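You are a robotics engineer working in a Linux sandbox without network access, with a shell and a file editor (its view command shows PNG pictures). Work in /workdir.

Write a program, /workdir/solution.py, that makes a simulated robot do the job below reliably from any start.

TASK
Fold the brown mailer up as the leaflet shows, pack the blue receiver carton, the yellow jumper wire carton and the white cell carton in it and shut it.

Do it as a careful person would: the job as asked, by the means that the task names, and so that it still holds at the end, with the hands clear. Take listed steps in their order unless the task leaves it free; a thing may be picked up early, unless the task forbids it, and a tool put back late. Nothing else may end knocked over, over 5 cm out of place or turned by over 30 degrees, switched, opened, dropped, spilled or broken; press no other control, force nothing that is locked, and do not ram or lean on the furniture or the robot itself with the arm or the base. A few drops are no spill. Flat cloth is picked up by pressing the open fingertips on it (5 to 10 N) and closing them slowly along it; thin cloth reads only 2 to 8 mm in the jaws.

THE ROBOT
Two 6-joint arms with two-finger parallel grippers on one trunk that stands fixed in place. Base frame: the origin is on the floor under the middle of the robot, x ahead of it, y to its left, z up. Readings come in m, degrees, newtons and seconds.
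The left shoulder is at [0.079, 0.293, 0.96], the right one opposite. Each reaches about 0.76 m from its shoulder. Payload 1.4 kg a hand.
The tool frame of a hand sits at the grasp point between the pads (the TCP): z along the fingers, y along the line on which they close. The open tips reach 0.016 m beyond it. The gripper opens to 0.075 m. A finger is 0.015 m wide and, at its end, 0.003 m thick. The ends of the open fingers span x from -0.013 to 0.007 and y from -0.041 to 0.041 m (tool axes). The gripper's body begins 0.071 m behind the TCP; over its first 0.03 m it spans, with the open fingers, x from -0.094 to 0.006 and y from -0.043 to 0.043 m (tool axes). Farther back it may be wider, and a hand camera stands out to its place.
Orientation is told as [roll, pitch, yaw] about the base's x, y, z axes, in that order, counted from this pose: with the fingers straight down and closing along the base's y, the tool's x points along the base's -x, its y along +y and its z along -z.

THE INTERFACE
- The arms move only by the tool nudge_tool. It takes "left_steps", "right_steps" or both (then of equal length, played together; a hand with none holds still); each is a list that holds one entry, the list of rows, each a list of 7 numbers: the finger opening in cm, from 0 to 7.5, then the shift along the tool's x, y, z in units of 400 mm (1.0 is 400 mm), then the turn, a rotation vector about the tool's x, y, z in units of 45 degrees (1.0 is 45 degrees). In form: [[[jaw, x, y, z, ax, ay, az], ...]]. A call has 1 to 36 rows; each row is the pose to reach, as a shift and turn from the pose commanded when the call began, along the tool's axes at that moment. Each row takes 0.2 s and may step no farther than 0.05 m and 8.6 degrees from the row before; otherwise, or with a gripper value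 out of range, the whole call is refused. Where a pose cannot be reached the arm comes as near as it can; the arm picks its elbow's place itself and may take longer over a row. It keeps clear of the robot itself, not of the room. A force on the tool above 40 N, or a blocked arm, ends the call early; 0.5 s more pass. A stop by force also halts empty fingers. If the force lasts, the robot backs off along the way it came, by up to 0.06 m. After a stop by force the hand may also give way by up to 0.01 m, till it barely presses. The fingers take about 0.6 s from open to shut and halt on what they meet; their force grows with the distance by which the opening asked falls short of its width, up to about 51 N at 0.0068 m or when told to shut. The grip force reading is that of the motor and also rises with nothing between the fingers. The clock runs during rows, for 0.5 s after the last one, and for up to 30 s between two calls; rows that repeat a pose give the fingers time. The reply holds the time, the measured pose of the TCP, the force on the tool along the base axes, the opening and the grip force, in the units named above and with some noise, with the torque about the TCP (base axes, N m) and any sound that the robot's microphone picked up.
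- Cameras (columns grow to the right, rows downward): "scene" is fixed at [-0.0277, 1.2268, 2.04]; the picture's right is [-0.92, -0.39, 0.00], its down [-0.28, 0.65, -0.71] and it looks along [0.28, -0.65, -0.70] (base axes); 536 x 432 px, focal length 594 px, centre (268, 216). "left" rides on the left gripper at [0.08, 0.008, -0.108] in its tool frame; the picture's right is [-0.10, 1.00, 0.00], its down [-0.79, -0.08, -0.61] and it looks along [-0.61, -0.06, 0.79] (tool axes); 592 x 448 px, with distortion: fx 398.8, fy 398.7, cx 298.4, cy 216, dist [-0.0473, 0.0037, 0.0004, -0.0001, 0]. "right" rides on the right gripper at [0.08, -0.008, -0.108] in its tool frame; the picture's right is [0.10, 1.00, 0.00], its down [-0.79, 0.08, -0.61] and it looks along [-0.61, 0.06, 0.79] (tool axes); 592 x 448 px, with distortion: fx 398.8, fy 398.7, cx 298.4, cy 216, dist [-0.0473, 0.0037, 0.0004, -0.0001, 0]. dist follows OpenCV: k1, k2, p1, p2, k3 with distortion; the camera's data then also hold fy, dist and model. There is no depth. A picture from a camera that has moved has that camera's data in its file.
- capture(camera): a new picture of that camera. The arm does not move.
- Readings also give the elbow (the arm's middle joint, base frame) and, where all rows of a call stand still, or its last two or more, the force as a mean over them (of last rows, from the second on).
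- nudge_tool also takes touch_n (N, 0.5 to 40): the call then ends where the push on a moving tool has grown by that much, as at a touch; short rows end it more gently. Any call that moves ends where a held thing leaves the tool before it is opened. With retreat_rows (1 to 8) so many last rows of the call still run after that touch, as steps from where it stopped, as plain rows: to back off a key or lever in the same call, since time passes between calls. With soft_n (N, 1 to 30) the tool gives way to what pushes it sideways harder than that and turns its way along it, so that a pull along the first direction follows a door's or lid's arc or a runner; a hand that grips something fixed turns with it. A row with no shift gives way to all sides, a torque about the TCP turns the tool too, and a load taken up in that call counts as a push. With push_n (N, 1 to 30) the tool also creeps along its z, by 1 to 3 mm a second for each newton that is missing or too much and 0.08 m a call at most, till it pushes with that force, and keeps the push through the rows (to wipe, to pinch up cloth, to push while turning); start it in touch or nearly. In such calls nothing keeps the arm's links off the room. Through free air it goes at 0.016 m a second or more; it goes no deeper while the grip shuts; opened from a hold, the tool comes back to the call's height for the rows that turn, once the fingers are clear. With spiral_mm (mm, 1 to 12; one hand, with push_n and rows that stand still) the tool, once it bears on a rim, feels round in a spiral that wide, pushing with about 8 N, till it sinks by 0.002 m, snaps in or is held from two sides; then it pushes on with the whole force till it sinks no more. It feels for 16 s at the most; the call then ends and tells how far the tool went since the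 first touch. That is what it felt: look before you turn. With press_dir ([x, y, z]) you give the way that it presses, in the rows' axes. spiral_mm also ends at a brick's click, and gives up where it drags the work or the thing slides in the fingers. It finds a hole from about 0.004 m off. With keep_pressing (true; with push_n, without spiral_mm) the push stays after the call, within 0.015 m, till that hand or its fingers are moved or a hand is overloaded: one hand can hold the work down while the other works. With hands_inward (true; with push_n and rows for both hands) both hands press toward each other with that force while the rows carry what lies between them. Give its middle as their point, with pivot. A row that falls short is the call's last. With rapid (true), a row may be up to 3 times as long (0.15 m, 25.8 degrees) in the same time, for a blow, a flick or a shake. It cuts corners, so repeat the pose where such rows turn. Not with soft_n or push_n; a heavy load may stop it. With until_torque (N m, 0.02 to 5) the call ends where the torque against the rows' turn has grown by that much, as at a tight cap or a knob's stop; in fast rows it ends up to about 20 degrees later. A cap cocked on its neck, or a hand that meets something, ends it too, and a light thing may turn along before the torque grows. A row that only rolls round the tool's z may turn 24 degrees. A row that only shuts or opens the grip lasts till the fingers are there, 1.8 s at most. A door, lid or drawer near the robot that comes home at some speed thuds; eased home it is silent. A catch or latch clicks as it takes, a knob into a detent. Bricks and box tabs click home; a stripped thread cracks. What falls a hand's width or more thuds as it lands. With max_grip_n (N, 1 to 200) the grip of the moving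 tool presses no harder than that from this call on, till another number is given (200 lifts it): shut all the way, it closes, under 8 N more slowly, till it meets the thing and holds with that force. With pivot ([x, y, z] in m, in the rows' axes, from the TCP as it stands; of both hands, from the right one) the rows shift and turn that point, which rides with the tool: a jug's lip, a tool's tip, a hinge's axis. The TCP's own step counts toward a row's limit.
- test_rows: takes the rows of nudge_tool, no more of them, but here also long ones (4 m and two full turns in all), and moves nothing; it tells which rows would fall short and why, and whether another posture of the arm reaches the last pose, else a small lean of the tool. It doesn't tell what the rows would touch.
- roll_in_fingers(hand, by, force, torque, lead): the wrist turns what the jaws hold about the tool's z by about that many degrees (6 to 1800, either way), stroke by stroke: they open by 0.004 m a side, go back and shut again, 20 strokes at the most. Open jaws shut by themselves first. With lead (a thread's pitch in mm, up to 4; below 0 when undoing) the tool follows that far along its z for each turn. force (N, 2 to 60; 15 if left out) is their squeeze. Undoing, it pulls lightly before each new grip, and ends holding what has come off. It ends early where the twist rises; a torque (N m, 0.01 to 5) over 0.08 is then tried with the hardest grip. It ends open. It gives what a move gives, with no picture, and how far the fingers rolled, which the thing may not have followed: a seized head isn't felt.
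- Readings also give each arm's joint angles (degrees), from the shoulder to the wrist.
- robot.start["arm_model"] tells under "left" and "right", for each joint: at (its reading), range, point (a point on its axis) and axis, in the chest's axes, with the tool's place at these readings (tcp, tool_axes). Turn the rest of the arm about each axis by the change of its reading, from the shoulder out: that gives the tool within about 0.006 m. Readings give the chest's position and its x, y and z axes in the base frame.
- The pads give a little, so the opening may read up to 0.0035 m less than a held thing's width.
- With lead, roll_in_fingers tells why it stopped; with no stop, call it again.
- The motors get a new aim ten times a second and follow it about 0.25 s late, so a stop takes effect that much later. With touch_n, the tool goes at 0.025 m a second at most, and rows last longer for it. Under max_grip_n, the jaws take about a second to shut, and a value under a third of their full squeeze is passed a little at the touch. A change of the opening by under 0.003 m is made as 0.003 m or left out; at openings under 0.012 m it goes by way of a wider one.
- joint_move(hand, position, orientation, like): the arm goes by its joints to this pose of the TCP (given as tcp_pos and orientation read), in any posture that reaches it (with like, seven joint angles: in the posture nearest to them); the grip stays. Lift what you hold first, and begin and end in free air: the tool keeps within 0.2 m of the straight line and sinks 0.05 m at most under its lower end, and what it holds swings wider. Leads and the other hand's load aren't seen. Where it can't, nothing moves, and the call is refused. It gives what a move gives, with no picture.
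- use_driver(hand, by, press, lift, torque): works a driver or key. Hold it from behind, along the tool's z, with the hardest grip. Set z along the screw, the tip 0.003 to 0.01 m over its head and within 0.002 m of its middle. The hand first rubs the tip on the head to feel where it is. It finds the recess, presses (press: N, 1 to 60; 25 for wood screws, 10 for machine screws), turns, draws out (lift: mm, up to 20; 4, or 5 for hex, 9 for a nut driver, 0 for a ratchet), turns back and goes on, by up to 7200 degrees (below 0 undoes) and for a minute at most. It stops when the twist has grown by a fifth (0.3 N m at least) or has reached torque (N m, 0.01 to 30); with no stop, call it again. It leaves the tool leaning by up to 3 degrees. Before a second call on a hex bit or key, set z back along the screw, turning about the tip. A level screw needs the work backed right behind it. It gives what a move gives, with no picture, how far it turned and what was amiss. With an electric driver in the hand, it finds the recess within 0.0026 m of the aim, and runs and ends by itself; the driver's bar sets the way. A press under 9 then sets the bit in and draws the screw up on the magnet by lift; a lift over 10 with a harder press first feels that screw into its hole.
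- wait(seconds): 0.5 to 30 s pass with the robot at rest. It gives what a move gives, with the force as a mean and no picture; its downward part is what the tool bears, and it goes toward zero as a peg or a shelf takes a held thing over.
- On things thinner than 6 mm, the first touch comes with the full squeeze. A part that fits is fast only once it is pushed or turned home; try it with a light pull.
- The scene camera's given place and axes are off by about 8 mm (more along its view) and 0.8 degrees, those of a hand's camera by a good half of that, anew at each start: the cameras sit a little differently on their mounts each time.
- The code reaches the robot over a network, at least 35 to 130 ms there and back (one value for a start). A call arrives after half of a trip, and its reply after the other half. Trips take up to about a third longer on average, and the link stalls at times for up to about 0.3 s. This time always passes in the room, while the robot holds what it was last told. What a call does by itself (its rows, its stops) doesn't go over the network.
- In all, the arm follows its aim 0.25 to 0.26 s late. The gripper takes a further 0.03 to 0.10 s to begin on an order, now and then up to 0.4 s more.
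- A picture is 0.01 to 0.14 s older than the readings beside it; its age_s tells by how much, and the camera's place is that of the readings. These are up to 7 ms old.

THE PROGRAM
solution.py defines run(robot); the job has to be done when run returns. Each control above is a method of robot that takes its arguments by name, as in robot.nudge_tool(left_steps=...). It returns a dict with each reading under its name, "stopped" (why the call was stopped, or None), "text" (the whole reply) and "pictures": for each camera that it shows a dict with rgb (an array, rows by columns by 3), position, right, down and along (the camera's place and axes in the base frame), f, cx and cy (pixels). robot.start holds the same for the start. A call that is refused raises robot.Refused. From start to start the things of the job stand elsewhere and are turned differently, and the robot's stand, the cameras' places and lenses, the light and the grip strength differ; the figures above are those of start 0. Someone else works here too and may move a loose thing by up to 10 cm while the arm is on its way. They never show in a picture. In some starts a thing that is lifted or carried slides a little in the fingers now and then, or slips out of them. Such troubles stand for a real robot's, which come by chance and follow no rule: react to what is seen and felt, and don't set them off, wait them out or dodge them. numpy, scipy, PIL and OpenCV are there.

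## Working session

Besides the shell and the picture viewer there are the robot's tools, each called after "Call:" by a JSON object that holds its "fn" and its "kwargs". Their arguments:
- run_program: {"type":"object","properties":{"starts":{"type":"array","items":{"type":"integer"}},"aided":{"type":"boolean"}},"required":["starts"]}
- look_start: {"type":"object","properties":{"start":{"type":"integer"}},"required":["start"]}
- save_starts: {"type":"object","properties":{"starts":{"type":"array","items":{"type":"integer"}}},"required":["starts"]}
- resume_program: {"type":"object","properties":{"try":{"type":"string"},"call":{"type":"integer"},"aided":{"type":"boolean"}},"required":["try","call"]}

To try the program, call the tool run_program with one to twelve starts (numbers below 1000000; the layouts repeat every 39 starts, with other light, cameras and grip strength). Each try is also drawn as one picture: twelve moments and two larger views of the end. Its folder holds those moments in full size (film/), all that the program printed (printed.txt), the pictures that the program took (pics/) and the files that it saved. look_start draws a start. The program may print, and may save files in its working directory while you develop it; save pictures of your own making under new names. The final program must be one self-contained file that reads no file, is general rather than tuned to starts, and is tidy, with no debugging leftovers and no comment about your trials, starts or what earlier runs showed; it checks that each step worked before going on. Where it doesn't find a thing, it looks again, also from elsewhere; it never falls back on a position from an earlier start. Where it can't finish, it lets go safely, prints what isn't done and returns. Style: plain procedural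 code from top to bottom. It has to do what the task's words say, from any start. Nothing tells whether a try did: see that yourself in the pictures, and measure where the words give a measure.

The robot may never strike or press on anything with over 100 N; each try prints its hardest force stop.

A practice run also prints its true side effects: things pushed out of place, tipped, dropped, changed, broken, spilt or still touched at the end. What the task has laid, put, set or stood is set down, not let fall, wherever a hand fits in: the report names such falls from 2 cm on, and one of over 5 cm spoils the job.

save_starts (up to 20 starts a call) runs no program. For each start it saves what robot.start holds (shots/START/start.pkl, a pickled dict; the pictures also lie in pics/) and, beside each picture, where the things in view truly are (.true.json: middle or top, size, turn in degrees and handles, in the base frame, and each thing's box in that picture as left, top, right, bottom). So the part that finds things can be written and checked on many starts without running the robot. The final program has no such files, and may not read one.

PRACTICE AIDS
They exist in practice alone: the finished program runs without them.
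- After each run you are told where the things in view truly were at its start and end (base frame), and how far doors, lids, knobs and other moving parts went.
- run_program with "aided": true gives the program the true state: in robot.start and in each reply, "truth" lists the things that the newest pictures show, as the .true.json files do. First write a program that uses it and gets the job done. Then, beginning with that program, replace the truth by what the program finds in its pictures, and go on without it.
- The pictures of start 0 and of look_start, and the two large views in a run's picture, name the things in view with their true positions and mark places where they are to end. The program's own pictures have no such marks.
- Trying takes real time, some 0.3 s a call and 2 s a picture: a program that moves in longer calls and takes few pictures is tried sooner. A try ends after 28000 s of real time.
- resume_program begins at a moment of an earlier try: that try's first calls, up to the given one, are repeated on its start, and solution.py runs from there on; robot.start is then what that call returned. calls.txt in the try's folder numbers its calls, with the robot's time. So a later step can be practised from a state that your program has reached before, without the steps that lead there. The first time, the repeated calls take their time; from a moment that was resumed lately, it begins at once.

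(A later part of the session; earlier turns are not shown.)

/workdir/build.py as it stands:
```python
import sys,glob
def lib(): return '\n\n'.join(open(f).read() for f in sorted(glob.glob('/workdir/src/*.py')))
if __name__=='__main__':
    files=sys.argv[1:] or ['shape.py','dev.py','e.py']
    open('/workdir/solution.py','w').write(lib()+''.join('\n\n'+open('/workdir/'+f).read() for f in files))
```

```bash
cd /workdir && echo 'def run(robot): stages(robot)' > e.py && python3 build.py && cat sm.sh && sed -n 1,140p dev.py
```

```text
#!/bin/bash
for r in runs/$1_*; do echo "== $r"; grep -E 'HINDERED|AGAIN|ASTRAY|REFUSED|Unfinished|Error|fail|NOT FOUND|TIGHT|^ +!|look l +lid|\?\? arms' $r/log.txt | grep -vE 'held thing left|click' | cut -c1-${W:-150} | head -${N:-14}; grep -E '^    (blue|yellow|white)' $r/log.txt | tail -3 | cut -d' ' -f5-12 | cut -c1-28 | tr '\n' '|'; grep -E '^CK' $r/log.txt | tail -1; done
# ---- development helpers (not part of the final program)
import pickle,os,sys,time as _time,traceback
np.set_printoptions(precision=4,suppress=True,linewidth=200)
_LOG=open('log.txt','a')
def log(*a): print(*a,file=_LOG,flush=True)
class Proxy:
    def __init__(s,robot,n=0): s.r=robot;s.n=n;s.start=robot.start;s.Refused=robot.Refused;s.truth={}
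    def __getattr__(s,name):
        f=getattr(s.r,name)
        def call(**k):
            s.n+=1; r=f(**k)
            for t in r.get('truth') or []: s.truth[t['name']]=dict(t,n=s.n)
            x=[l for l in r['text'].split('\n') if not l.startswith(('stops so far','time_s','left_','right_','chest','taken','left joints allow','right joints allow'))]
            if (x or r.get('stopped')) and name!='test_rows': log('  !',s.n,r.get('stopped') or '',' / '.join(x)[:300])
            return r
        return call
def checkpoint(name):
    n=world['robot'].n
    pickle.dump((n,dict({k:v for k,v in world.items() if k!='robot'},_truth=world['robot'].truth),arms),open(f'ck_{name}.pkl','wb')); log('CK',name,n)
def restore(robot,run,name):
    import glob
    runs=run if isinstance(run,(list,tuple)) else [run]
    cands=[pickle.load(open(f,'rb')) for r in runs for f in glob.glob(f'/workdir/runs/{r if isinstance(r,str) else "%03d"%r}*/ck_{name}.pkl') if os.path.dirname(f)!=os.getcwd()]
    def far(c): return abs(c[1]['reply']['time_s']-robot.start['time_s'])*0.01+sum(np.abs(np.array(c[1]['reply'][h+'_joint angles'])-robot.start[h+'_joint angles']).sum() for h in HANDS)
    n,w,a=min(cands,key=far); log('restored',n,round(far((n,w,a)),2))
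    world.update(w);arms.update(a);world['robot']=Proxy(robot,n);world['robot'].truth=world.pop('_truth',{});[world.setdefault(k,v) for k,v in dict(carrying=None,holder=None,creased=[],rolled=[],floor=0.0,done=[]).items()]
    world['packed']=world['packed'] or {}
    for v in arms.values(): v['force']=np.r_[v['force'],np.zeros(6-len(v['force']))]
_SN=[0]
def snap(tag,*cams):
    out=[]
    for c in cams or ('scene',):
        v=take(c);_SN[0]+=1;out.append(v)
        cv2.imwrite(f's{_SN[0]:03d}_{tag}_{c[0]}.png',v['rgb'][:,:,::-1])
    log(tag,angles()); return out
def angles():
    T=world['robot'].truth; n=world['robot'].n
    s=' '.join(''.join(w[0] for w in k.split()[2:])+('d' if k.endswith('lid') else '')+('g' if k.endswith('wing') else '')+'=%.0f'%t['now'] for k,t in sorted(T.items()) if 'now' in t and t['n']>n-4 and abs(t['now'])>0.6)
    m=T.get('brown mailer')
    return s+(f" | {m['centre']} {m['yaw']} t{m['tilt']}" if m else '')
def where(hand,B=None):
    p=true_pose(hand); g=arms[hand]['goal']
    if B is not None: p=np.linalg.inv(B)@p; g=np.linalg.inv(B)@g
    return f"{hand[0]} at {np.round(p[:3,3]*1000,1)} goal {np.round(g[:3,3]*1000,1)} dq {np.round(np.degrees(inverse(hand,arms[hand]['sent'],arms[hand]['q'])[0]-read_joints(hand)),1)} F {world['reply'][hand+'_contact_force']}"
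def test(paths):
    to_tcp=frame(origin=-TIP);steps={}
    for hand,poses in paths.items():
        back=np.linalg.inv(arms[hand]['sent']@to_tcp);rows=[]
        for pose in poses:
            q=inverse(hand,pose,arms[hand]['q'])[0]; step=back@forward(hand,q-arms[hand]['offset'])@to_tcp
            rows.append(np.r_[100*arms[hand]['jaw'],step[:3,3]/0.4,turn_of(step[:3,:3])/np.radians(45)].tolist())
        steps[hand+'_steps']=[rows]
    return world['robot'].test_rows(**steps)['text']
def low(hand,pose,jaw): return (place(pose,grippts(hand,jaw))[:,2].min()-TABLE)*1000
_move=move
def move(paths,speed=0.15,jaw=None,rest=0,**o):
    for hand,poses in paths.items():
        j=jaw.get(hand) if isinstance(jaw,dict) else jaw; j=arms[hand]['jaw'] if j is None else j
        for k,p in enumerate(poses):
            p=p[0] if isinstance(p,tuple) else p
            z=low(hand,p,max(j,arms[hand]['jaw']) if k==0 else j)
            if z<-2.5: log(f'  ?? {hand} stop {k} is {z:.0f} mm under the table')
    _move(paths,speed,jaw,rest,**o)
    c=clearance(read_joints('left')+arms['left']['offset'],arms['left']['jaw'],read_joints('right')+arms['right']['offset'],arms['right']['jaw'])
    d=clearance(*[v for h in HANDS for v in (inverse(h,arms[h]['sent'],arms[h]['q'])[0],arms[h]['jaw'])])
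    if c[0]<0.015 or d[0]<0.025: log(f'  ?? arms {c[0]*1000:.0f} mm apart {c[1]} {c[2]}; commanded {d[0]*1000:.0f} {d[1]} {d[2]}')
def mark(tag,hand=None,cams=None):
    if hand: log('   ',where(hand,bench_of()))
    snap(tag,*(cams or ('scene',)))
def raw_box():
    T=world['robot'].truth; m=T['brown mailer']; yaw=np.radians(m['yaw']); P=[(0,0)];Q=[m['centre'][:2]]
    for k,p in (('front wall',(0,-0.054)),('back wall',(0,0.054)),('left outer wall',(-0.0909,0)),('right outer wall',(0.0909,0))):
        t=T.get('brown mailer '+k)
        if t and t['n']==m['n']: P.append(p);Q.append(t['pivot'][:2])
    P=np.array(P);Q=np.array(Q)
    f=least_squares(lambda v:np.r_[((P@turn(Z*v[2])[:2,:2].T+v[:2])-Q).ravel()/0.0003,(v[2]-yaw)/0.005],np.r_[Q[0],yaw]).x
    return flat_frame(*f)
def true_box(): return world['corr']@raw_box()
NAMES={'front':'front wall','back':'back wall','lid':'lid','tuck':'tuck flap'}
for _s,_w in (('+','right'),('-','left')):
    NAMES.update({'front ear'+_s:_w+' front ear','back ear'+_s:_w+' back ear','wing'+_s:_w+' lid wing','outer'+_s:_w+' outer wall','top'+_s:_w+' wall top','inner'+_s:_w+' inner wall'})
def true_angles():
    T=world['robot'].truth; return {k:T['brown mailer '+v]['now'] for k,v in NAMES.items() if 'brown mailer '+v in T}
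def keep(tag,views,**more):
    _SN[0]+=1; n=world['robot'].n
    for v in views: cv2.imwrite(f"s{_SN[0]:03d}_{tag}_{v['name'][0]}.png",v['rgb'][:,:,::-1])
    pickle.dump(dict(tag=tag,views=views,world={k:v for k,v in world.items() if k not in('robot','views','reply')},arms=arms,box=true_box() if AIDED() else None,angles=true_angles(),
        cartons={c:true_carton(c) for c in CARTONS if AIDED() and any(k.startswith(c) for k in world['robot'].truth)},truth=world['robot'].truth,n=n,**more),open(f'k{_SN[0]:03d}.pkl','wb'))
AIDED=lambda: 'corr' in world and bool(world['robot'].truth)
_take=take; LAST={}
def take(name):
    LAST[name]=_take(name); return LAST[name]
_locate=locate
def locate(hand,names):
    prior=dict(box=world['box'],angles=dict(world['angles'])); ok=_locate(hand,names); now=dict(box=world['box'],angles=world['angles'])
    for v in LAST.values(): v.pop('planes',None)
    world.update(prior); keep('look',[LAST[hand],LAST['scene']],names=names,est=now); world.update(now)
    T=true_angles() if AIDED() else {}; s=''
    if AIDED(): s=f"err {np.round((world['box']-true_box())[:2,3]*1000,1)} {np.degrees(wrap(heading(world['box'])-heading(true_box()))):.1f}"
    log('look',hand[0],'' if ok else 'NOT FOUND',' '.join(f"{n}={angle_of(n):.0f}/{T.get(n,np.nan):.0f}" for n in names),s,'moved',np.round((world['box']-prior['box'])[:2,3]*1000))
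    return ok
_spot=spot_carton
def spot_carton(view,name,middle,reach,floors=(TABLE,),least=0.55,swivel=90):
    p=_spot(view,name,middle,reach,floors,least,swivel)
    if not view.get('kept'): view['kept']=1; keep('carton',[view],name=name)
    if p is not None:
        s=''
        if AIDED() and any(k.startswith(name) for k in world['robot'].truth): T=true_carton(name); s=f"err {np.round((p-T)[:2,3]*1000,1)} {(np.degrees(heading(p)-heading(T))+90)%180-90:.1f}"
        log('carton',name,np.round(p[:3,3],3),s)
    return p
STAGES=['found','placed','front','right','left','packed','tuck','shut','parked']
for _s,(_w,_f) in zip(STAGES,JOB): globals()['stage_'+_s]=_f
def stages(robot,run=None,after=None,last='parked'):
    if run: restore(robot,run,after)
    else: set_up(Proxy(robot))
    try:
        for s in STAGES[STAGES.index(after)+1 if after else 0:STAGES.index(last)+1]:
            insist(globals()["stage_"+s]); checkpoint(s)
    except Exception: log(traceback.format_exc()[-900:]); snap('fail','scene','left','right')
def guarded(f):
    def run(robot):
        try: f(robot)
        except Exception: log(traceback.format_exc()[-600:]); snap('fail','scene','left','right')
    return run
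TRACE=[0]
def trace(hand,force,lag):
    if not TRACE[0]: return
    take('scene'); take(hand); a=true_angles(); B=np.linalg.inv(bench_of()); log(' '.join(f'{k}={a[k]:.0f}' for k in TRACE[0]),f'    f={force:.1f} lag={lag*1000:.1f}',np.round((B@true_pose(hand))[:3,3]*1000),np.round((B@arms[hand]['goal'])[:3,3]*1000))
def true_carton(name):
    t=[v for k,v in world['robot'].truth.items() if k.startswith(name)][0]
    return world['corr']@flat_frame(*t['centre'][:2],np.radians(t['yaw']+90))
def cartons():
    if not AIDED(): return [log('   ',n,'est',np.round(p[:2,3]*1000),round(np.degrees(heading(p)))) for n,p in world['packed'].items()]
    B=np.linalg.inv(_bench_of(true_box()))
    for n in world['packed']:
        t=[v for k,v in world['robot'].truth.items() if k.startswith(n)][0]; c=B@true_carton(n)
        log('   ',n,np.round(c[:2,3]*1000),round(np.degrees(heading(c))),t['centre'][2],t['tilt'],'est',np.round(world['packed'][n][:2,3]*1000),round(np.degrees(heading(world['packed'][n]))),'age',world['robot'].n-t['n'])
def fine(tag):
     a=true_angles(); log(tag,' '.join(f'{k}={v:.1f}' for k,v in a.items() if abs(v)>3 and k[:3] in ('top','inn','bac') and 'ear' not in k),'w',[world['reply'][h+'_grip_width'] for h in HANDS],'clicks',world['clicks'])
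def found_box():
```

Call:
{"fn": "run_program", "kwargs": {"starts": [448,449,450,451,452,453,454,455,456,457,459,461], "aided": true}}

```text
start 448: the program ran to its end; ended at 2111 s after 931 calls; force stops 0; side effects: none; picture: runs/141_start448/film.png
truly, at the start (base frame, m): brown mailer middle [0.426, 0.142, 0.741], turned -40.0 degrees; blue receiver carton middle [0.402, -0.057, 0.748], turned 145.0 degrees; brown mailer inside top [0.428, 0.145, 0.743], turned -40.0 degrees; yellow jumper wire carton middle [0.742, -0.156, 0.748], turned -54.0 degrees; white cell carton middle [0.551, -0.126, 0.749], turned 36.0 degrees; brown mailer left outer wall middle [0.332, 0.221, 0.741], turned to -0.0 degrees (shut 90.0, open 0.0); brown mailer left wall top middle [0.305, 0.243, 0.741], turned to -0.0 degrees (shut 90.0, open 0.0); brown mailer left front ear middle [0.286, 0.149, 0.741], turned to -0.0 degrees (shut 90.0, open 0.0); brown mailer left back ear middle [0.394, 0.278, 0.741], turned to 0.0 degrees (shut 90.0, open 0.0); brown mailer left inner wall middle [0.279, 0.265, 0.741], turned to -0.0 degrees (shut 90.0, open 0.0); brown mailer front wall middle [0.371, 0.077, 0.741], turned to 0.0 degrees (shut 90.0, open 0.0); brown mailer back wall middle [0.48, 0.208, 0.741], turned to -0.0 degrees (shut 90.0, open 0.0); brown mailer left lid wing middle [0.456, 0.338, 0.741], turned to 0.0 degrees (shut 90.0, open 0.0); brown mailer lid middle [0.534, 0.272, 0.741], turned to -0.0 degrees (shut 90.0, open 0.0); brown mailer right front ear middle [0.457, 0.006, 0.741], turned to -0.0 degrees (shut 90.0, open 0.0); brown mailer right outer wall middle [0.519, 0.064, 0.741], turned to -0.0 degrees (shut 90.0, open 0.0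)
truly, at the end (base frame, m): brown mailer middle [0.455, 0.148, 0.741], turned -92.0 degrees; blue receiver carton middle [0.457, 0.194, 0.751], turned 91.0 degrees; brown mailer inside top [0.459, 0.148, 0.743], turned -92.0 degrees; yellow jumper wire carton middle [0.449, 0.097, 0.751], turned -91.0 degrees; white cell carton middle [0.456, 0.142, 0.752], turned -91.0 degrees; brown mailer right lid wing middle [0.484, 0.068, 0.858], turned to 90.6 degrees (shut 90.0, open 0.0); brown mailer left lid wing middle [0.49, 0.226, 0.858], turned to 91.7 degrees (shut 90.0, open 0.0); brown mailer right wall top middle [0.451, 0.061, 0.805], turned to 80.8 degrees (shut 90.0, open 0.0); brown mailer left wall top middle [0.458, 0.236, 0.805], turned to 88.0 degrees (shut 90.0, open 0.0); brown mailer right outer wall middle [0.451, 0.057, 0.773], turned to 89.6 degrees (shut 90.0, open 0.0); brown mailer left outer wall middle [0.458, 0.239, 0.773], turned to 89.6 degrees (shut 90.0, open 0.0); brown mailer right inner wall middle [0.452, 0.064, 0.775], turned to 98.4 degrees (shut 90.0, open 0.0); brown mailer left inner wall middle [0.458, 0.232, 0.774], turned to 91.3 degrees (shut 90.0, open 0.0); brown mailer tuck flap middle [0.486, 0.147, 0.921], turned to 67.5 degrees (shut 90.0, open 0.0); brown mailer left back ear middle [0.488, 0.235, 0.772], turned to 89.5 degrees (shut 90.0, open 0.0); brown mailer front wall middle [0.401, 0.15, 0.773], turned to 89.8 degrees (shut 90.0, open 0.0)
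truly, parts that move: brown mailer left outer wall turns from 90 (shut) to 0 (open) degrees: -0 at the start, -0.1 to 90.4 on the way, 89.6 at the end; brown mailer left wall top turns from 90 (shut) to 0 (open) degrees: -0 at the start, -0.1 to 99.4 on the way, 88 at the end; brown mailer left front ear turns from 90 (shut) to 0 (open) degrees: -0 at the start, -5.5 to 150.9 on the way, 89.5 at the end; brown mailer left back ear turns from 90 (shut) to 0 (open) degrees: 0 at the start, -29 to 151 on the way, 89.5 at the end; brown mailer left inner wall turns from 90 (shut) to 0 (open) degrees: -0 at the start, -0.1 to 110.8 on the way, 91.3 at the end; brown mailer front wall turns from 90 (shut) to 0 (open) degrees: 0 at the start, 0 to 137.6 on the way, 89.8 at the end; brown mailer back wall turns from 90 (shut) to 0 (open) degrees: -0 at the start, -0 to 147.3 on the way, 89.8 at the end; brown mailer left lid wing turns from 90 (shut) to 0 (open) degrees: 0 at the start, -3.1 to 154.3 on the way, 91.7 at the end

start 449: the program ran to its end; ended at 2199 s after 999 calls; force stops 0; side effects: none; picture: runs/141_start449/film.png
truly, at the start (base frame, m): brown mailer middle [0.449, 0.19, 0.741], turned -66.0 degrees; blue receiver carton middle [0.443, -0.068, 0.748], turned -128.0 degrees; brown mailer inside top [0.453, 0.192, 0.743], turned -66.0 degrees; yellow jumper wire carton middle [0.573, -0.125, 0.748], turned 29.0 degrees; white cell carton middle [0.711, -0.025, 0.749], turned -67.0 degrees; brown mailer left front ear middle [0.327, 0.258, 0.741], turned to -0.0 degrees (shut 90.0, open 0.0); brown mailer front wall middle [0.371, 0.156, 0.741], turned to 0.0 degrees (shut 90.0, open 0.0); brown mailer left outer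 wall middle [0.399, 0.302, 0.741], turned to -0.0 degrees (shut 90.0, open 0.0); brown mailer left wall top middle [0.385, 0.334, 0.741], turned to 0.0 degrees (shut 90.0, open 0.0); brown mailer left inner wall middle [0.371, 0.365, 0.741], turned to 0.0 degrees (shut 90.0, open 0.0); brown mailer right front ear middle [0.418, 0.055, 0.741], turned to -0.0 degrees (shut 90.0, open 0.0); brown mailer left back ear middle [0.48, 0.326, 0.741], turned to 0.0 degrees (shut 90.0, open 0.0); brown mailer back wall middle [0.527, 0.225, 0.741], turned to -0.0 degrees (shut 90.0, open 0.0); brown mailer right outer wall middle [0.499, 0.079, 0.741], turned to -0.0 degrees (shut 90.0, open 0.0); brown mailer right wall top middle [0.513, 0.047, 0.741], turned to 0.0 degrees (shut 90.0, open 0.0); brown mailer right back ear middle [0.571, 0.123, 0.741], turned to 0.0 degrees (shut 90.0, open 0.0)
truly, at the end (base frame, m): brown mailer left wall top middle [0.435, 0.238, 0.805], turned to 90.0 degrees (shut 90.0, open 0.0); brown mailer left outer wall middle [0.435, 0.241, 0.773], turned to 89.6 degrees (shut 90.0, open 0.0); brown mailer left lid wing middle [0.437, 0.23, 0.779], turned to 89.0 degrees (shut 90.0, open 0.0); brown mailer left inner wall middle [0.435, 0.234, 0.774], turned to 89.4 degrees (shut 90.0, open 0.0); brown mailer front wall middle [0.383, 0.149, 0.773], turned to 89.4 degrees (shut 90.0, open 0.0); brown mailer tuck flap middle [0.386, 0.149, 0.772], turned to 88.1 degrees (shut 90.0, open 0.0); brown mailer lid middle [0.438, 0.15, 0.802], turned to 91.5 degrees (shut 90.0, open 0.0); steel parts dish middle [0.18, -0.62, 0.781], turned 180.0 degrees; brown mailer back wall middle [0.491, 0.151, 0.773], turned to 91.0 degrees (shut 90.0,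 open 0.0); brown mailer right wall top middle [0.44, 0.062, 0.805], turned to 85.2 degrees (shut 90.0, open 0.0); top left desk drawer middle [0.051, -0.406, 0.618], slid to 0.0 (shut 0.0, open 0.33); brown mailer right inner wall middle [0.44, 0.066, 0.774], turned to 94.1 degrees (shut 90.0, open 0.0); brown mailer right outer wall middle [0.44, 0.059, 0.773], turned to 89.6 degrees (shut 90.0, open 0.0)
truly, parts that move: brown mailer left front ear turns from 90 (shut) to 0 (open) degrees: -0 at the start, -7.5 to 146.8 on the way, 89.5 at the end; brown mailer front wall turns from 90 (shut) to 0 (open) degrees: 0 at the start, 0 to 138.6 on the way, 89.4 at the end; brown mailer left outer wall turns from 90 (shut) to 0 (open) degrees: -0 at the start, -0 to 90.4 on the way, 89.6 at the end; brown mailer left wall top turns from 90 (shut) to 0 (open) degrees: 0 at the start, -0.1 to 99.2 on the way, 90 at the end; brown mailer left inner wall turns from 90 (shut) to 0 (open) degrees: 0 at the start, 0 to 108.9 on the way, 89.4 at the end; brown mailer right front ear turns from 90 (shut) to 0 (open) degrees: -0 at the start, -7.5 to 152.2 on the way, 89.5 at the end; brown mailer left back ear turns from 90 (shut) to 0 (open) degrees: 0 at the start, -27.9 to 143.6 on the way, 89.5 at the end; brown mailer back wall turns from 90 (shut) to 0 (open) degrees: -0 at the start, -0 to 147.1 on the way, 91 at the end

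start 450: the program ran to its end; ended at 1887 s after 861 calls; force stops 0; side effects: none; picture: runs/141_start450/film.png
truly, at the start (base frame, m): brown mailer middle [0.405, 0.147, 0.741], turned -102.0 degrees; blue receiver carton middle [0.476, -0.077, 0.748], turned -8.0 degrees; brown mailer inside top [0.409, 0.146, 0.743], turned -102.0 degrees; yellow jumper wire carton middle [0.603, -0.146, 0.748], turned -170.0 degrees; white cell carton middle [0.695, -0.034, 0.749], turned -34.0 degrees; brown mailer front wall middle [0.321, 0.165, 0.741], turned to -0.0 degrees (shut 90.0, open 0.0); brown mailer left front ear middle [0.345, 0.273, 0.741], turned to -0.0 degrees (shut 90.0, open 0.0); brown mailer left outer wall middle [0.43, 0.267, 0.741], turned to -0.0 degrees (shut 90.0, open 0.0); brown mailer left wall top middle [0.437, 0.301, 0.741], turned to 0.0 degrees (shut 90.0, open 0.0); brown mailer right inner wall middle [0.366, -0.04, 0.741], turned to 0.0 degrees (shut 90.0, open 0.0); brown mailer right front ear middle [0.3, 0.056, 0.741], turned to -0.0 degrees (shut 90.0, open 0.0); brown mailer left inner wall middle [0.444, 0.335, 0.741], turned to 0.0 degrees (shut 90.0, open 0.0); brown mailer back wall middle [0.489, 0.13, 0.741], turned to -0.0 degrees (shut 90.0, open 0.0); brown mailer right wall top middle [0.373, -0.007, 0.741], turned to 0.0 degrees (shut 90.0, open 0.0); brown mailer left back ear middle [0.51, 0.239, 0.741], turned to 0.0 degrees (shut 90.0, open 0.0); brown mailer right outer wall middle [0.38, 0.027, 0.741], turned to -0.0 degrees (shut 90.0, open 0.0)
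truly, at the end (base frame, m): brown mailer middle [0.435, 0.155, 0.741], turned -87.0 degrees; brown mailer left wall top middle [0.43, 0.242, 0.805], turned to 87.7 degrees (shut 90.0, open 0.0); brown mailer left outer wall middle [0.43, 0.246, 0.773], turned to 89.6 degrees (shut 90.0, open 0.0); brown mailer left lid wing middle [0.432, 0.233, 0.779], turned to 93.5 degrees (shut 90.0, open 0.0); brown mailer front wall middle [0.381, 0.152, 0.773], turned to 89.4 degrees (shut 90.0, open 0.0); brown mailer tuck flap middle [0.384, 0.152, 0.772], turned to 88.2 degrees (shut 90.0, open 0.0); brown mailer lid middle [0.436, 0.155, 0.802], turned to 91.4 degrees (shut 90.0, open 0.0); brown mailer back wall middle [0.489, 0.157, 0.773], turned to 91.0 degrees (shut 90.0, open 0.0); steel parts dish middle [0.18, -0.67, 0.781], turned 180.0 degrees; brown mailer right wall top middle [0.44, 0.067, 0.805], turned to 80.6 degrees (shut 90.0, open 0.0); brown mailer right inner wall middle [0.44, 0.071, 0.775], turned to 98.7 degrees (shut 90.0, open 0.0); brown mailer right outer wall middle [0.44, 0.064, 0.773], turned to 89.6 degrees (shut 90.0, open 0.0); top left desk drawer middle [0.051, -0.456, 0.618], slid to 0.0 (shut 0.0, open 0.33)
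truly, parts that move: brown mailer front wall turns from 90 (shut) to 0 (open) degrees: -0 at the start, -0 to 137.6 on the way, 89.4 at the end; brown mailer left front ear turns from 90 (shut) to 0 (open) degrees: -0 at the start, -5.5 to 150.7 on the way, 89.5 at the end; brown mailer left outer wall turns from 90 (shut) to 0 (open) degrees: -0 at the start, -0.1 to 90.4 on the way, 89.6 at the end; brown mailer left wall top turns from 90 (shut) to 0 (open) degrees: 0 at the start, 0 to 99.5 on the way, 87.7 at the end; brown mailer right inner wall turns from 90 (shut) to 0 (open) degrees: 0 at the start, 0 to 109 on the way, 98.7 at the end; brown mailer right front ear turns from 90 (shut) to 0 (open) degrees: -0 at the start, -5.5 to 147.1 on the way, 89.5 at the end; brown mailer left inner wall turns from 90 (shut) to 0 (open) degrees: 0 at the start, 0 to 109.4 on the way, 91.7 at the end; brown mailer back wall turns from 90 (shut) to 0 (open) degrees: -0 at the start, -0 to 148.6 on the way, 91 at the end

start 451: the program ran to its end; ended at 1764 s after 801 calls; force stops 0; side effects: none; picture: runs/141_start451/film.png
truly, at the start (base frame, m): brown mailer middle [0.376, 0.183, 0.741], turned -97.0 degrees; blue receiver carton middle [0.588, -0.065, 0.748], turned 168.0 degrees; brown mailer inside top [0.38, 0.182, 0.743], turned -97.0 degrees; white cell carton middle [0.516, -0.095, 0.749], turned 149.0 degrees; brown mailer front wall middle [0.291, 0.193, 0.741], turned to 0.0 degrees (shut 90.0, open 0.0); brown mailer left front ear middle [0.306, 0.304, 0.741], turned to -0.0 degrees (shut 90.0, open 0.0); brown mailer left outer wall middle [0.391, 0.304, 0.741], turned to -0.0 degrees (shut 90.0, open 0.0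); brown mailer back wall middle [0.461, 0.172, 0.741], turned to -0.0 degrees (shut 90.0, open 0.0); brown mailer right front ear middle [0.279, 0.083, 0.741], turned to -0.0 degrees (shut 90.0, open 0.0); brown mailer right outer wall middle [0.361, 0.061, 0.741], turned to -0.0 degrees (shut 90.0, open 0.0); brown mailer left wall top middle [0.395, 0.339, 0.741], turned to 0.0 degrees (shut 90.0, open 0.0); brown mailer left back ear middle [0.473, 0.283, 0.741], turned to 0.0 degrees (shut 90.0, open 0.0); brown mailer right back ear middle [0.446, 0.062, 0.741], turned to 0.0 degrees (shut 90.0, open 0.0); brown mailer right wall top middle [0.357, 0.027, 0.741], turned to 0.0 degrees (shut 90.0, open 0.0); brown mailer left inner wall middle [0.399, 0.373, 0.741], turned to 0.0 degrees (shut 90.0, open 0.0); brown mailer lid middle [0.544, 0.162, 0.741], turned to -0.0 degrees (shut 90.0, open 0.0)
truly, at the end (base frame, m): brown mailer left wall top middle [0.43, 0.239, 0.805], turned to 86.3 degrees (shut 90.0, open 0.0); brown mailer left outer wall middle [0.43, 0.243, 0.773], turned to 89.6 degrees (shut 90.0, open 0.0); brown mailer left lid wing middle [0.432, 0.231, 0.779], turned to 89.9 degrees (shut 90.0, open 0.0); brown mailer left inner wall middle [0.43, 0.236, 0.774], turned to 93.0 degrees (shut 90.0, open 0.0); brown mailer front wall middle [0.382, 0.148, 0.773], turned to 89.4 degrees (shut 90.0, open 0.0); brown mailer tuck flap middle [0.385, 0.148, 0.772], turned to 88.2 degrees (shut 90.0, open 0.0); brown mailer lid middle [0.437, 0.152, 0.802], turned to 91.4 degrees (shut 90.0, open 0.0); brown mailer back wall middle [0.49, 0.156, 0.773], turned to 91.0 degrees (shut 90.0, open 0.0); brown mailer right wall top middle [0.443, 0.064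, 0.805], turned to 80.0 degrees (shut 90.0, open 0.0); brown mailer right inner wall middle [0.442, 0.068, 0.775], turned to 99.2 degrees (shut 90.0, open 0.0); brown mailer right outer wall middle [0.443, 0.061, 0.773], turned to 89.7 degrees (shut 90.0, open 0.0)
truly, parts that move: brown mailer front wall turns from 90 (shut) to 0 (open) degrees: 0 at the start, 0 to 138.3 on the way, 89.4 at the end; brown mailer left front ear turns from 90 (shut) to 0 (open) degrees: -0 at the start, -7 to 148.1 on the way, 89.5 at the end; brown mailer left outer wall turns from 90 (shut) to 0 (open) degrees: -0 at the start, -0 to 90.4 on the way, 89.6 at the end; brown mailer back wall turns from 90 (shut) to 0 (open) degrees: -0 at the start, -0.1 to 147.1 on the way, 91 at the end; brown mailer right front ear turns from 90 (shut) to 0 (open) degrees: -0 at the start, -2.6 to 151.9 on the way, 89.5 at the end; brown mailer right outer wall turns from 90 (shut) to 0 (open) degrees: -0 at the start, -1.3 to 90.4 on the way, 89.7 at the end; brown mailer left wall top turns from 90 (shut) to 0 (open) degrees: 0 at the start, 0 to 98.8 on the way, 86.3 at the end; brown mailer left back ear turns from 90 (shut) to 0 (open) degrees: 0 at the start, -27.9 to 148.6 on the way, 89.5 at the end

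start 452: the program ran to its end; ended at 1788 s after 830 calls; force stops 0; side effects: none; picture: runs/141_start452/film.png
truly, at the start (base frame, m): brown mailer middle [0.333, 0.169, 0.741], turned -124.0 degrees; blue receiver carton middle [0.285, -0.104, 0.748], turned -149.0 degrees; brown mailer inside top [0.336, 0.167, 0.743], turned -124.0 degrees; yellow jumper wire carton middle [0.588, -0.089, 0.748], turned 57.0 degrees; white cell carton middle [0.399, -0.126, 0.749], turned -55.0 degrees; brown mailer right outer wall middle [0.265, 0.068, 0.741], turned to -0.0 degrees (shut 90.0, open 0.0); brown mailer front wall middle [0.262, 0.217, 0.741], turned to 0.0 degrees (shut 90.0, open 0.0); brown mailer back wall middle [0.404, 0.122, 0.741], turned to -0.0 degrees (shut 90.0, open 0.0); brown mailer right front ear middle [0.201, 0.124, 0.741], turned to -0.0 degrees (shut 90.0, open 0.0); brown mailer right back ear middle [0.341, 0.03, 0.741], turned to 0.0 degrees (shut 90.0, open 0.0); brown mailer right wall top middle [0.245, 0.039, 0.741], turned to 0.0 degrees (shut 90.0, open 0.0); brown mailer right lid wing middle [0.417, -0.01, 0.741], turned to 0.0 degrees (shut 90.0, open 0.0); brown mailer right inner wall middle [0.226, 0.01, 0.741], turned to 0.0 degrees (shut 90.0, open 0.0); brown mailer left outer wall middle [0.401, 0.271, 0.741], turned to -0.0 degrees (shut 90.0, open 0.0); brown mailer left front ear middle [0.325, 0.309, 0.741], turned to -0.0 degrees (shut 90.0, open 0.0); brown mailer lid middle [0.474, 0.075, 0.741], turned to -0.0 degrees (shut 90.0, open 0.0)
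truly, at the end (base frame, m): brown mailer middle [0.434, 0.153, 0.741], turned -86.0 degrees; brown mailer left wall top middle [0.428, 0.24, 0.804], turned to 91.7 degrees (shut 90.0, open 0.0); brown mailer left outer wall middle [0.428, 0.244, 0.773], turned to 89.6 degrees (shut 90.0, open 0.0); brown mailer left lid wing middle [0.43, 0.231, 0.779], turned to 92.6 degrees (shut 90.0, open 0.0); brown mailer front wall middle [0.38, 0.149, 0.773], turned to 89.4 degrees (shut 90.0, open 0.0); brown mailer tuck flap middle [0.383, 0.149, 0.772], turned to 88.2 degrees (shut 90.0, open 0.0); brown mailer lid middle [0.435, 0.153, 0.802], turned to 91.4 degrees (shut 90.0, open 0.0); brown mailer back wall middle [0.488, 0.156, 0.773], turned to 91.0 degrees (shut 90.0, open 0.0); wing nut middle [0.08, -0.652, 0.784], turned -180.0 degrees; brown mailer right wall top middle [0.441, 0.065, 0.805], turned to 81.0 degrees (shut 90.0, open 0.0); brown mailer right inner wall middle [0.44, 0.069, 0.775], turned to 98.2 degrees (shut 90.0, open 0.0); brown mailer right outer wall middle [0.441, 0.062, 0.773], turned to 89.6 degrees (shut 90.0, open 0.0); steel parts dish middle [0.08, -0.67, 0.781], turned 180.0 degrees; nut middle [0.1, -0.688, 0.778], turned -170.0 degrees
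truly, parts that move: brown mailer right outer wall turns from 90 (shut) to 0 (open) degrees: -0 at the start, -0 to 90.4 on the way, 89.6 at the end; brown mailer front wall turns from 90 (shut) to 0 (open) degrees: 0 at the start, 0 to 138.1 on the way, 89.4 at the end; brown mailer back wall turns from 90 (shut) to 0 (open) degrees: -0 at the start, -0 to 148 on the way, 91 at the end; brown mailer right front ear turns from 90 (shut) to 0 (open) degrees: -0 at the start, -1.1 to 146.7 on the way, 89.5 at the end; brown mailer right back ear turns from 90 (shut) to 0 (open) degrees: 0 at the start, -32.3 to 160.3 on the way, 90 at the end; brown mailer right wall top turns from 90 (shut) to 0 (open) degrees: 0 at the start, 0 to 98.2 on the way, 81 at the end; brown mailer right lid wing turns from 90 (shut) to 0 (open) degrees: 0 at the start, -0.1 to 152.8 on the way, 91.1 at the end; brown mailer right inner wall turns from 90 (shut) to 0 (open) degrees: 0 at the start, 0 to 109.3 on the way, 98.2 at the end

start 453: the program ran to its end; ended at 1962 s after 820 calls; force stops 0; side effects: none; picture: runs/141_start453/film.png
truly, at the start (base frame, m): brown mailer middle [0.397, 0.077, 0.741], turned -102.0 degrees; blue receiver carton middle [0.347, -0.183, 0.748], turned -75.0 degrees; brown mailer inside top [0.401, 0.076, 0.743], turned -102.0 degrees; yellow jumper wire carton middle [0.495, -0.159, 0.748], turned -31.0 degrees; white cell carton middle [0.592, -0.132, 0.749], turned -133.0 degrees; brown mailer front wall middle [0.314, 0.095, 0.741], turned to -0.0 degrees (shut 90.0, open 0.0); brown mailer right inner wall middle [0.358, -0.11, 0.741], turned to 0.0 degrees (shut 90.0, open 0.0); brown mailer left front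 ear middle [0.338, 0.203, 0.741], turned to -0.0 degrees (shut 90.0, open 0.0); brown mailer right wall top middle [0.365, -0.077, 0.741], turned to 0.0 degrees (shut 90.0, open 0.0); brown mailer right outer wall middle [0.372, -0.043, 0.741], turned to -0.0 degrees (shut 90.0, open 0.0); brown mailer left outer wall middle [0.423, 0.197, 0.741], turned to -0.0 degrees (shut 90.0, open 0.0); brown mailer right front ear middle [0.292, -0.014, 0.741], turned to -0.0 degrees (shut 90.0, open 0.0); brown mailer right back ear middle [0.457, -0.049, 0.741], turned to 0.0 degrees (shut 90.0, open 0.0); brown mailer left wall top middle [0.43, 0.231, 0.741], turned to 0.0 degrees (shut 90.0, open 0.0); brown mailer back wall middle [0.481, 0.06, 0.741], turned to -0.0 degrees (shut 90.0, open 0.0); brown mailer left inner wall middle [0.437, 0.265, 0.741], turned to 0.0 degrees (shut 90.0, open 0.0)
truly, at the end (base frame, m): brown mailer left wall top middle [0.458, 0.235, 0.805], turned to 83.9 degrees (shut 90.0, open 0.0); brown mailer left outer wall middle [0.458, 0.238, 0.773], turned to 89.6 degrees (shut 90.0, open 0.0); brown mailer left inner wall middle [0.458, 0.231, 0.774], turned to 95.4 degrees (shut 90.0, open 0.0); brown mailer left lid wing middle [0.459, 0.226, 0.779], turned to 91.2 degrees (shut 90.0, open 0.0); brown mailer front wall middle [0.406, 0.146, 0.773], turned to 89.4 degrees (shut 90.0, open 0.0); brown mailer tuck flap middle [0.409, 0.146, 0.772], turned to 88.2 degrees (shut 90.0, open 0.0); steel parts dish middle [0.18, -0.62, 0.781], turned 180.0 degrees; brown mailer lid middle [0.461, 0.147, 0.802], turned to 91.4 degrees (shut 90.0, open 0.0); brown mailer back wall middle [0.514, 0.149, 0.773], turned to 91.0 degrees (shut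 90.0, open 0.0); top left desk drawer middle [0.051, -0.406, 0.618], slid to 0.0 (shut 0.0, open 0.33); brown mailer right wall top middle [0.463, 0.06, 0.805], turned to 80.1 degrees (shut 90.0, open 0.0); brown mailer right inner wall middle [0.463, 0.063, 0.775], turned to 99.2 degrees (shut 90.0, open 0.0); brown mailer right outer wall middle [0.463, 0.056, 0.773], turned to 89.7 degrees (shut 90.0, open 0.0)
truly, parts that move: brown mailer front wall turns from 90 (shut) to 0 (open) degrees: -0 at the start, -0 to 137.4 on the way, 89.4 at the end; brown mailer right inner wall turns from 90 (shut) to 0 (open) degrees: 0 at the start, 0 to 110.4 on the way, 99.2 at the end; brown mailer left front ear turns from 90 (shut) to 0 (open) degrees: -0 at the start, -5.2 to 142.5 on the way, 89.5 at the end; brown mailer right wall top turns from 90 (shut) to 0 (open) degrees: 0 at the start, -0.1 to 98.6 on the way, 80.1 at the end; brown mailer right outer wall turns from 90 (shut) to 0 (open) degrees: -0 at the start, -0 to 90.4 on the way, 89.7 at the end; brown mailer left outer wall turns from 90 (shut) to 0 (open) degrees: -0 at the start, -0 to 90.4 on the way, 89.6 at the end; brown mailer right front ear turns from 90 (shut) to 0 (open) degrees: -0 at the start, -5.2 to 149.8 on the way, 89.5 at the end; brown mailer right back ear turns from 90 (shut) to 0 (open) degrees: 0 at the start, -27.9 to 165.5 on the way, 90 at the end

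start 454: the program ran to its end; ended at 1877 s after 846 calls; force stops 0; side effects: none; picture: runs/141_start454/film.png
truly, at the start (base frame, m): brown mailer middle [0.307, 0.201, 0.741], turned -85.0 degrees; blue receiver carton middle [0.212, -0.045, 0.748], turned -111.0 degrees; brown mailer inside top [0.311, 0.201, 0.743], turned -85.0 degrees; yellow jumper wire carton middle [0.466, -0.095, 0.748], turned -65.0 degrees; white cell carton middle [0.333, -0.093, 0.749], turned 0.0 degrees; brown mailer right inner wall middle [0.324, 0.01, 0.741], turned to 0.0 degrees (shut 90.0, open 0.0); brown mailer back wall middle [0.392, 0.208, 0.741], turned to -0.0 degrees (shut 90.0, open 0.0); brown mailer right wall top middle [0.321, 0.044, 0.741], turned to 0.0 degrees (shut 90.0, open 0.0); brown mailer right front ear middle [0.233, 0.082, 0.741], turned to -0.0 degrees (shut 90.0, open 0.0); brown mailer right outer wall middle [0.318, 0.078, 0.741], turned to -0.0 degrees (shut 90.0, open 0.0); brown mailer front wall middle [0.222, 0.193, 0.741], turned to 0.0 degrees (shut 90.0, open 0.0); brown mailer left back ear middle [0.381, 0.319, 0.741], turned to 0.0 degrees (shut 90.0, open 0.0); brown mailer left outer wall middle [0.296, 0.323, 0.741], turned to -0.0 degrees (shut 90.0, open 0.0); brown mailer right back ear middle [0.4, 0.097, 0.741], turned to 0.0 degrees (shut 90.0, open 0.0); brown mailer lid middle [0.476, 0.215, 0.741], turned to -0.0 degrees (shut 90.0, open 0.0); brown mailer left wall top middle [0.293, 0.357, 0.741], turned to 0.0 degrees (shut 90.0, open 0.0)
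truly, at the end (base frame, m): brown mailer middle [0.434, 0.153, 0.741], turned -85.0 degrees; brown mailer left wall top middle [0.426, 0.24, 0.804], turned to 91.7 degrees (shut 90.0, open 0.0); brown mailer left outer wall middle [0.426, 0.243, 0.773], turned to 89.6 degrees (shut 90.0, open 0.0); brown mailer left lid wing middle [0.428, 0.232, 0.779], turned to 90.4 degrees (shut 90.0, open 0.0); brown mailer front wall middle [0.38, 0.148, 0.773], turned to 89.4 degrees (shut 90.0, open 0.0); brown mailer tuck flap middle [0.383, 0.148, 0.772], turned to 88.2 degrees (shut 90.0, open 0.0); brown mailer lid middle [0.434, 0.153, 0.802], turned to 91.4 degrees (shut 90.0, open 0.0); brown mailer back wall middle [0.487, 0.157, 0.773], turned to 91.0 degrees (shut 90.0, open 0.0); brown mailer right wall top middle [0.442, 0.065, 0.805], turned to 87.6 degrees (shut 90.0, open 0.0); steel parts dish middle [0.03, -0.62, 0.781], turned 180.0 degrees; brown mailer right inner wall middle [0.441, 0.069, 0.774], turned to 91.8 degrees (shut 90.0, open 0.0); brown mailer right outer wall middle [0.442, 0.062, 0.773], turned to 89.6 degrees (shut 90.0, open 0.0)
truly, parts that move: brown mailer right inner wall turns from 90 (shut) to 0 (open) degrees: 0 at the start, 0 to 99.1 on the way, 91.8 at the end; brown mailer back wall turns from 90 (shut) to 0 (open) degrees: -0 at the start, -0.1 to 148.7 on the way, 91 at the end; brown mailer right wall top turns from 90 (shut) to 0 (open) degrees: 0 at the start, -0.1 to 99.1 on the way, 87.6 at the end; brown mailer right front ear turns from 90 (shut) to 0 (open) degrees: -0 at the start, -3.2 to 145.1 on the way, 89.5 at the end; brown mailer right outer wall turns from 90 (shut) to 0 (open) degrees: -0 at the start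, -0.1 to 90.4 on the way, 89.6 at the end; brown mailer front wall turns from 90 (shut) to 0 (open) degrees: 0 at the start, 0 to 138.6 on the way, 89.4 at the end; brown mailer left back ear turns from 90 (shut) to 0 (open) degrees: 0 at the start, -35.4 to 150 on the way, 89.5 at the end; brown mailer left outer wall turns from 90 (shut) to 0 (open) degrees: -0 at the start, -0.5 to 90.4 on the way, 89.6 at the end

start 455: the program ran to its end; ended at 1888 s after 866 calls; force stops 0; side effects: none; picture: runs/141_start455/film.png
truly, at the start (base frame, m): brown mailer middle [0.362, 0.183, 0.741], turned -62.0 degrees; blue receiver carton middle [0.549, -0.139, 0.748], turned -88.0 degrees; brown mailer inside top [0.365, 0.185, 0.743], turned -62.0 degrees; yellow jumper wire carton middle [0.331, -0.039, 0.748], turned 100.0 degrees; white cell carton middle [0.395, -0.124, 0.749], turned 104.0 degrees; brown mailer front wall middle [0.287, 0.143, 0.741], turned to 0.0 degrees (shut 90.0, open 0.0); brown mailer back wall middle [0.437, 0.224, 0.741], turned to -0.0 degrees (shut 90.0, open 0.0); brown mailer right outer wall middle [0.42, 0.076, 0.741], turned to -0.0 degrees (shut 90.0, open 0.0); brown mailer right front ear middle [0.341, 0.045, 0.741], turned to -0.0 degrees (shut 90.0, open 0.0); brown mailer left outer wall middle [0.304, 0.291, 0.741], turned to -0.0 degrees (shut 90.0, open 0.0); brown mailer left front ear middle [0.235, 0.241, 0.741], turned to -0.0 degrees (shut 90.0, open 0.0); brown mailer right back ear middle [0.489, 0.125, 0.741], turned to 0.0 degrees (shut 90.0, open 0.0); brown mailer right wall top middle [0.437, 0.045, 0.741], turned to 0.0 degrees (shut 90.0, open 0.0); brown mailer left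 back ear middle [0.383, 0.321, 0.741], turned to 0.0 degrees (shut 90.0, open 0.0); brown mailer right inner wall middle [0.453, 0.015, 0.741], turned to 0.0 degrees (shut 90.0, open 0.0); brown mailer left wall top middle [0.287, 0.322, 0.741], turned to 0.0 degrees (shut 90.0, open 0.0)
truly, at the end (base frame, m): brown mailer middle [0.407, 0.115, 0.741], turned -74.0 degrees; brown mailer left wall top middle [0.383, 0.199, 0.805], turned to 90.1 degrees (shut 90.0, open 0.0); brown mailer left outer wall middle [0.382, 0.202, 0.773], turned to 89.6 degrees (shut 90.0, open 0.0); brown mailer left lid wing middle [0.386, 0.191, 0.779], turned to 90.3 degrees (shut 90.0, open 0.0); brown mailer lid middle [0.408, 0.115, 0.802], turned to 91.4 degrees (shut 90.0, open 0.0); brown mailer front wall middle [0.355, 0.099, 0.773], turned to 89.4 degrees (shut 90.0, open 0.0); brown mailer tuck flap middle [0.358, 0.1, 0.772], turned to 88.2 degrees (shut 90.0, open 0.0); brown mailer back wall middle [0.458, 0.13, 0.773], turned to 91.0 degrees (shut 90.0, open 0.0); brown mailer right wall top middle [0.432, 0.031, 0.805], turned to 80.8 degrees (shut 90.0, open 0.0); brown mailer right inner wall middle [0.431, 0.034, 0.775], turned to 98.5 degrees (shut 90.0, open 0.0); brown mailer right outer wall middle [0.433, 0.027, 0.773], turned to 89.6 degrees (shut 90.0, open 0.0)
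truly, parts that move: brown mailer front wall turns from 90 (shut) to 0 (open) degrees: 0 at the start, 0 to 138.6 on the way, 89.4 at the end; brown mailer back wall turns from 90 (shut) to 0 (open) degrees: -0 at the start, -0 to 148.4 on the way, 91 at the end; brown mailer right outer wall turns from 90 (shut) to 0 (open) degrees: -0 at the start, -0 to 90.4 on the way, 89.6 at the end; brown mailer right front ear turns from 90 (shut) to 0 (open) degrees: -0 at the start, -1.1 to 150.1 on the way, 89.5 at the end; brown mailer left outer wall turns from 90 (shut) to 0 (open) degrees: -0 at the start, -0 to 90.4 on the way, 89.6 at the end; brown mailer left front ear turns from 90 (shut) to 0 (open) degrees: -0 at the start, -7.6 to 150.5 on the way, 89.5 at the end; brown mailer right back ear turns from 90 (shut) to 0 (open) degrees: 0 at the start, -34.2 to 162.5 on the way, 90 at the end; brown mailer right wall top turns from 90 (shut) to 0 (open) degrees: 0 at the start, 0 to 99.1 on the way, 80.8 at the end

start 456: the program ran to its end; ended at 1759 s after 811 calls; force stops 0; side effects: none; picture: runs/141_start456/film.png
truly, at the start (base frame, m): brown mailer middle [0.393, 0.112, 0.741], turned -105.0 degrees; blue receiver carton middle [0.307, -0.191, 0.748], turned 139.0 degrees; brown mailer inside top [0.397, 0.111, 0.743], turned -105.0 degrees; yellow jumper wire carton middle [0.616, -0.177, 0.748], turned 140.0 degrees; white cell carton middle [0.508, -0.129, 0.749], turned 57.0 degrees; brown mailer right inner wall middle [0.344, -0.073, 0.741], turned to 0.0 degrees (shut 90.0, open 0.0); brown mailer right wall top middle [0.353, -0.04, 0.741], turned to 0.0 degrees (shut 90.0, open 0.0); brown mailer right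 outer wall middle [0.362, -0.007, 0.741], turned to -0.0 degrees (shut 90.0, open 0.0); brown mailer right front ear middle [0.283, 0.026, 0.741], turned to -0.0 degrees (shut 90.0, open 0.0); brown mailer front wall middle [0.311, 0.134, 0.741], turned to 0.0 degrees (shut 90.0, open 0.0); brown mailer right back ear middle [0.446, -0.017, 0.741], turned to 0.0 degrees (shut 90.0, open 0.0); brown mailer left front ear middle [0.34, 0.241, 0.741], turned to -0.0 degrees (shut 90.0, open 0.0); brown mailer right lid wing middle [0.531, -0.031, 0.741], turned to 0.0 degrees (shut 90.0, open 0.0); brown mailer back wall middle [0.476, 0.09, 0.741], turned to -0.0 degrees (shut 90.0, open 0.0); brown mailer left outer wall middle [0.425, 0.23, 0.741], turned to -0.0 degrees (shut 90.0, open 0.0); brown mailer left wall top middle [0.433, 0.264, 0.741], turned to 0.0 degrees (shut 90.0, open 0.0)
truly, at the end (base frame, m): brown mailer middle [0.437, 0.149, 0.741], turned -87.0 degrees; brown mailer left wall top middle [0.432, 0.237, 0.805], turned to 87.3 degrees (shut 90.0, open 0.0); brown mailer left outer wall middle [0.431, 0.24, 0.773], turned to 89.6 degrees (shut 90.0, open 0.0); brown mailer left lid wing middle [0.433, 0.227, 0.779], turned to 93.3 degrees (shut 90.0, open 0.0); brown mailer front wall middle [0.382, 0.146, 0.773], turned to 89.4 degrees (shut 90.0, open 0.0); brown mailer tuck flap middle [0.385, 0.146, 0.772], turned to 88.2 degrees (shut 90.0, open 0.0); brown mailer lid middle [0.437, 0.149, 0.802], turned to 91.4 degrees (shut 90.0, open 0.0); brown mailer back wall middle [0.49, 0.152, 0.773], turned to 91.0 degrees (shut 90.0, open 0.0); brown mailer right wall top middle [0.442, 0.062, 0.805], turned to 80.6 degrees (shut 90.0, open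 0.0); brown mailer right inner wall middle [0.442, 0.065, 0.775], turned to 98.7 degrees (shut 90.0, open 0.0); brown mailer right outer wall middle [0.442, 0.058, 0.773], turned to 89.6 degrees (shut 90.0, open 0.0); steel parts dish middle [0.13, -0.72, 0.781], turned 180.0 degrees; top left desk drawer middle [0.001, -0.506, 0.618], slid to 0.0 (shut 0.0, open 0.33)
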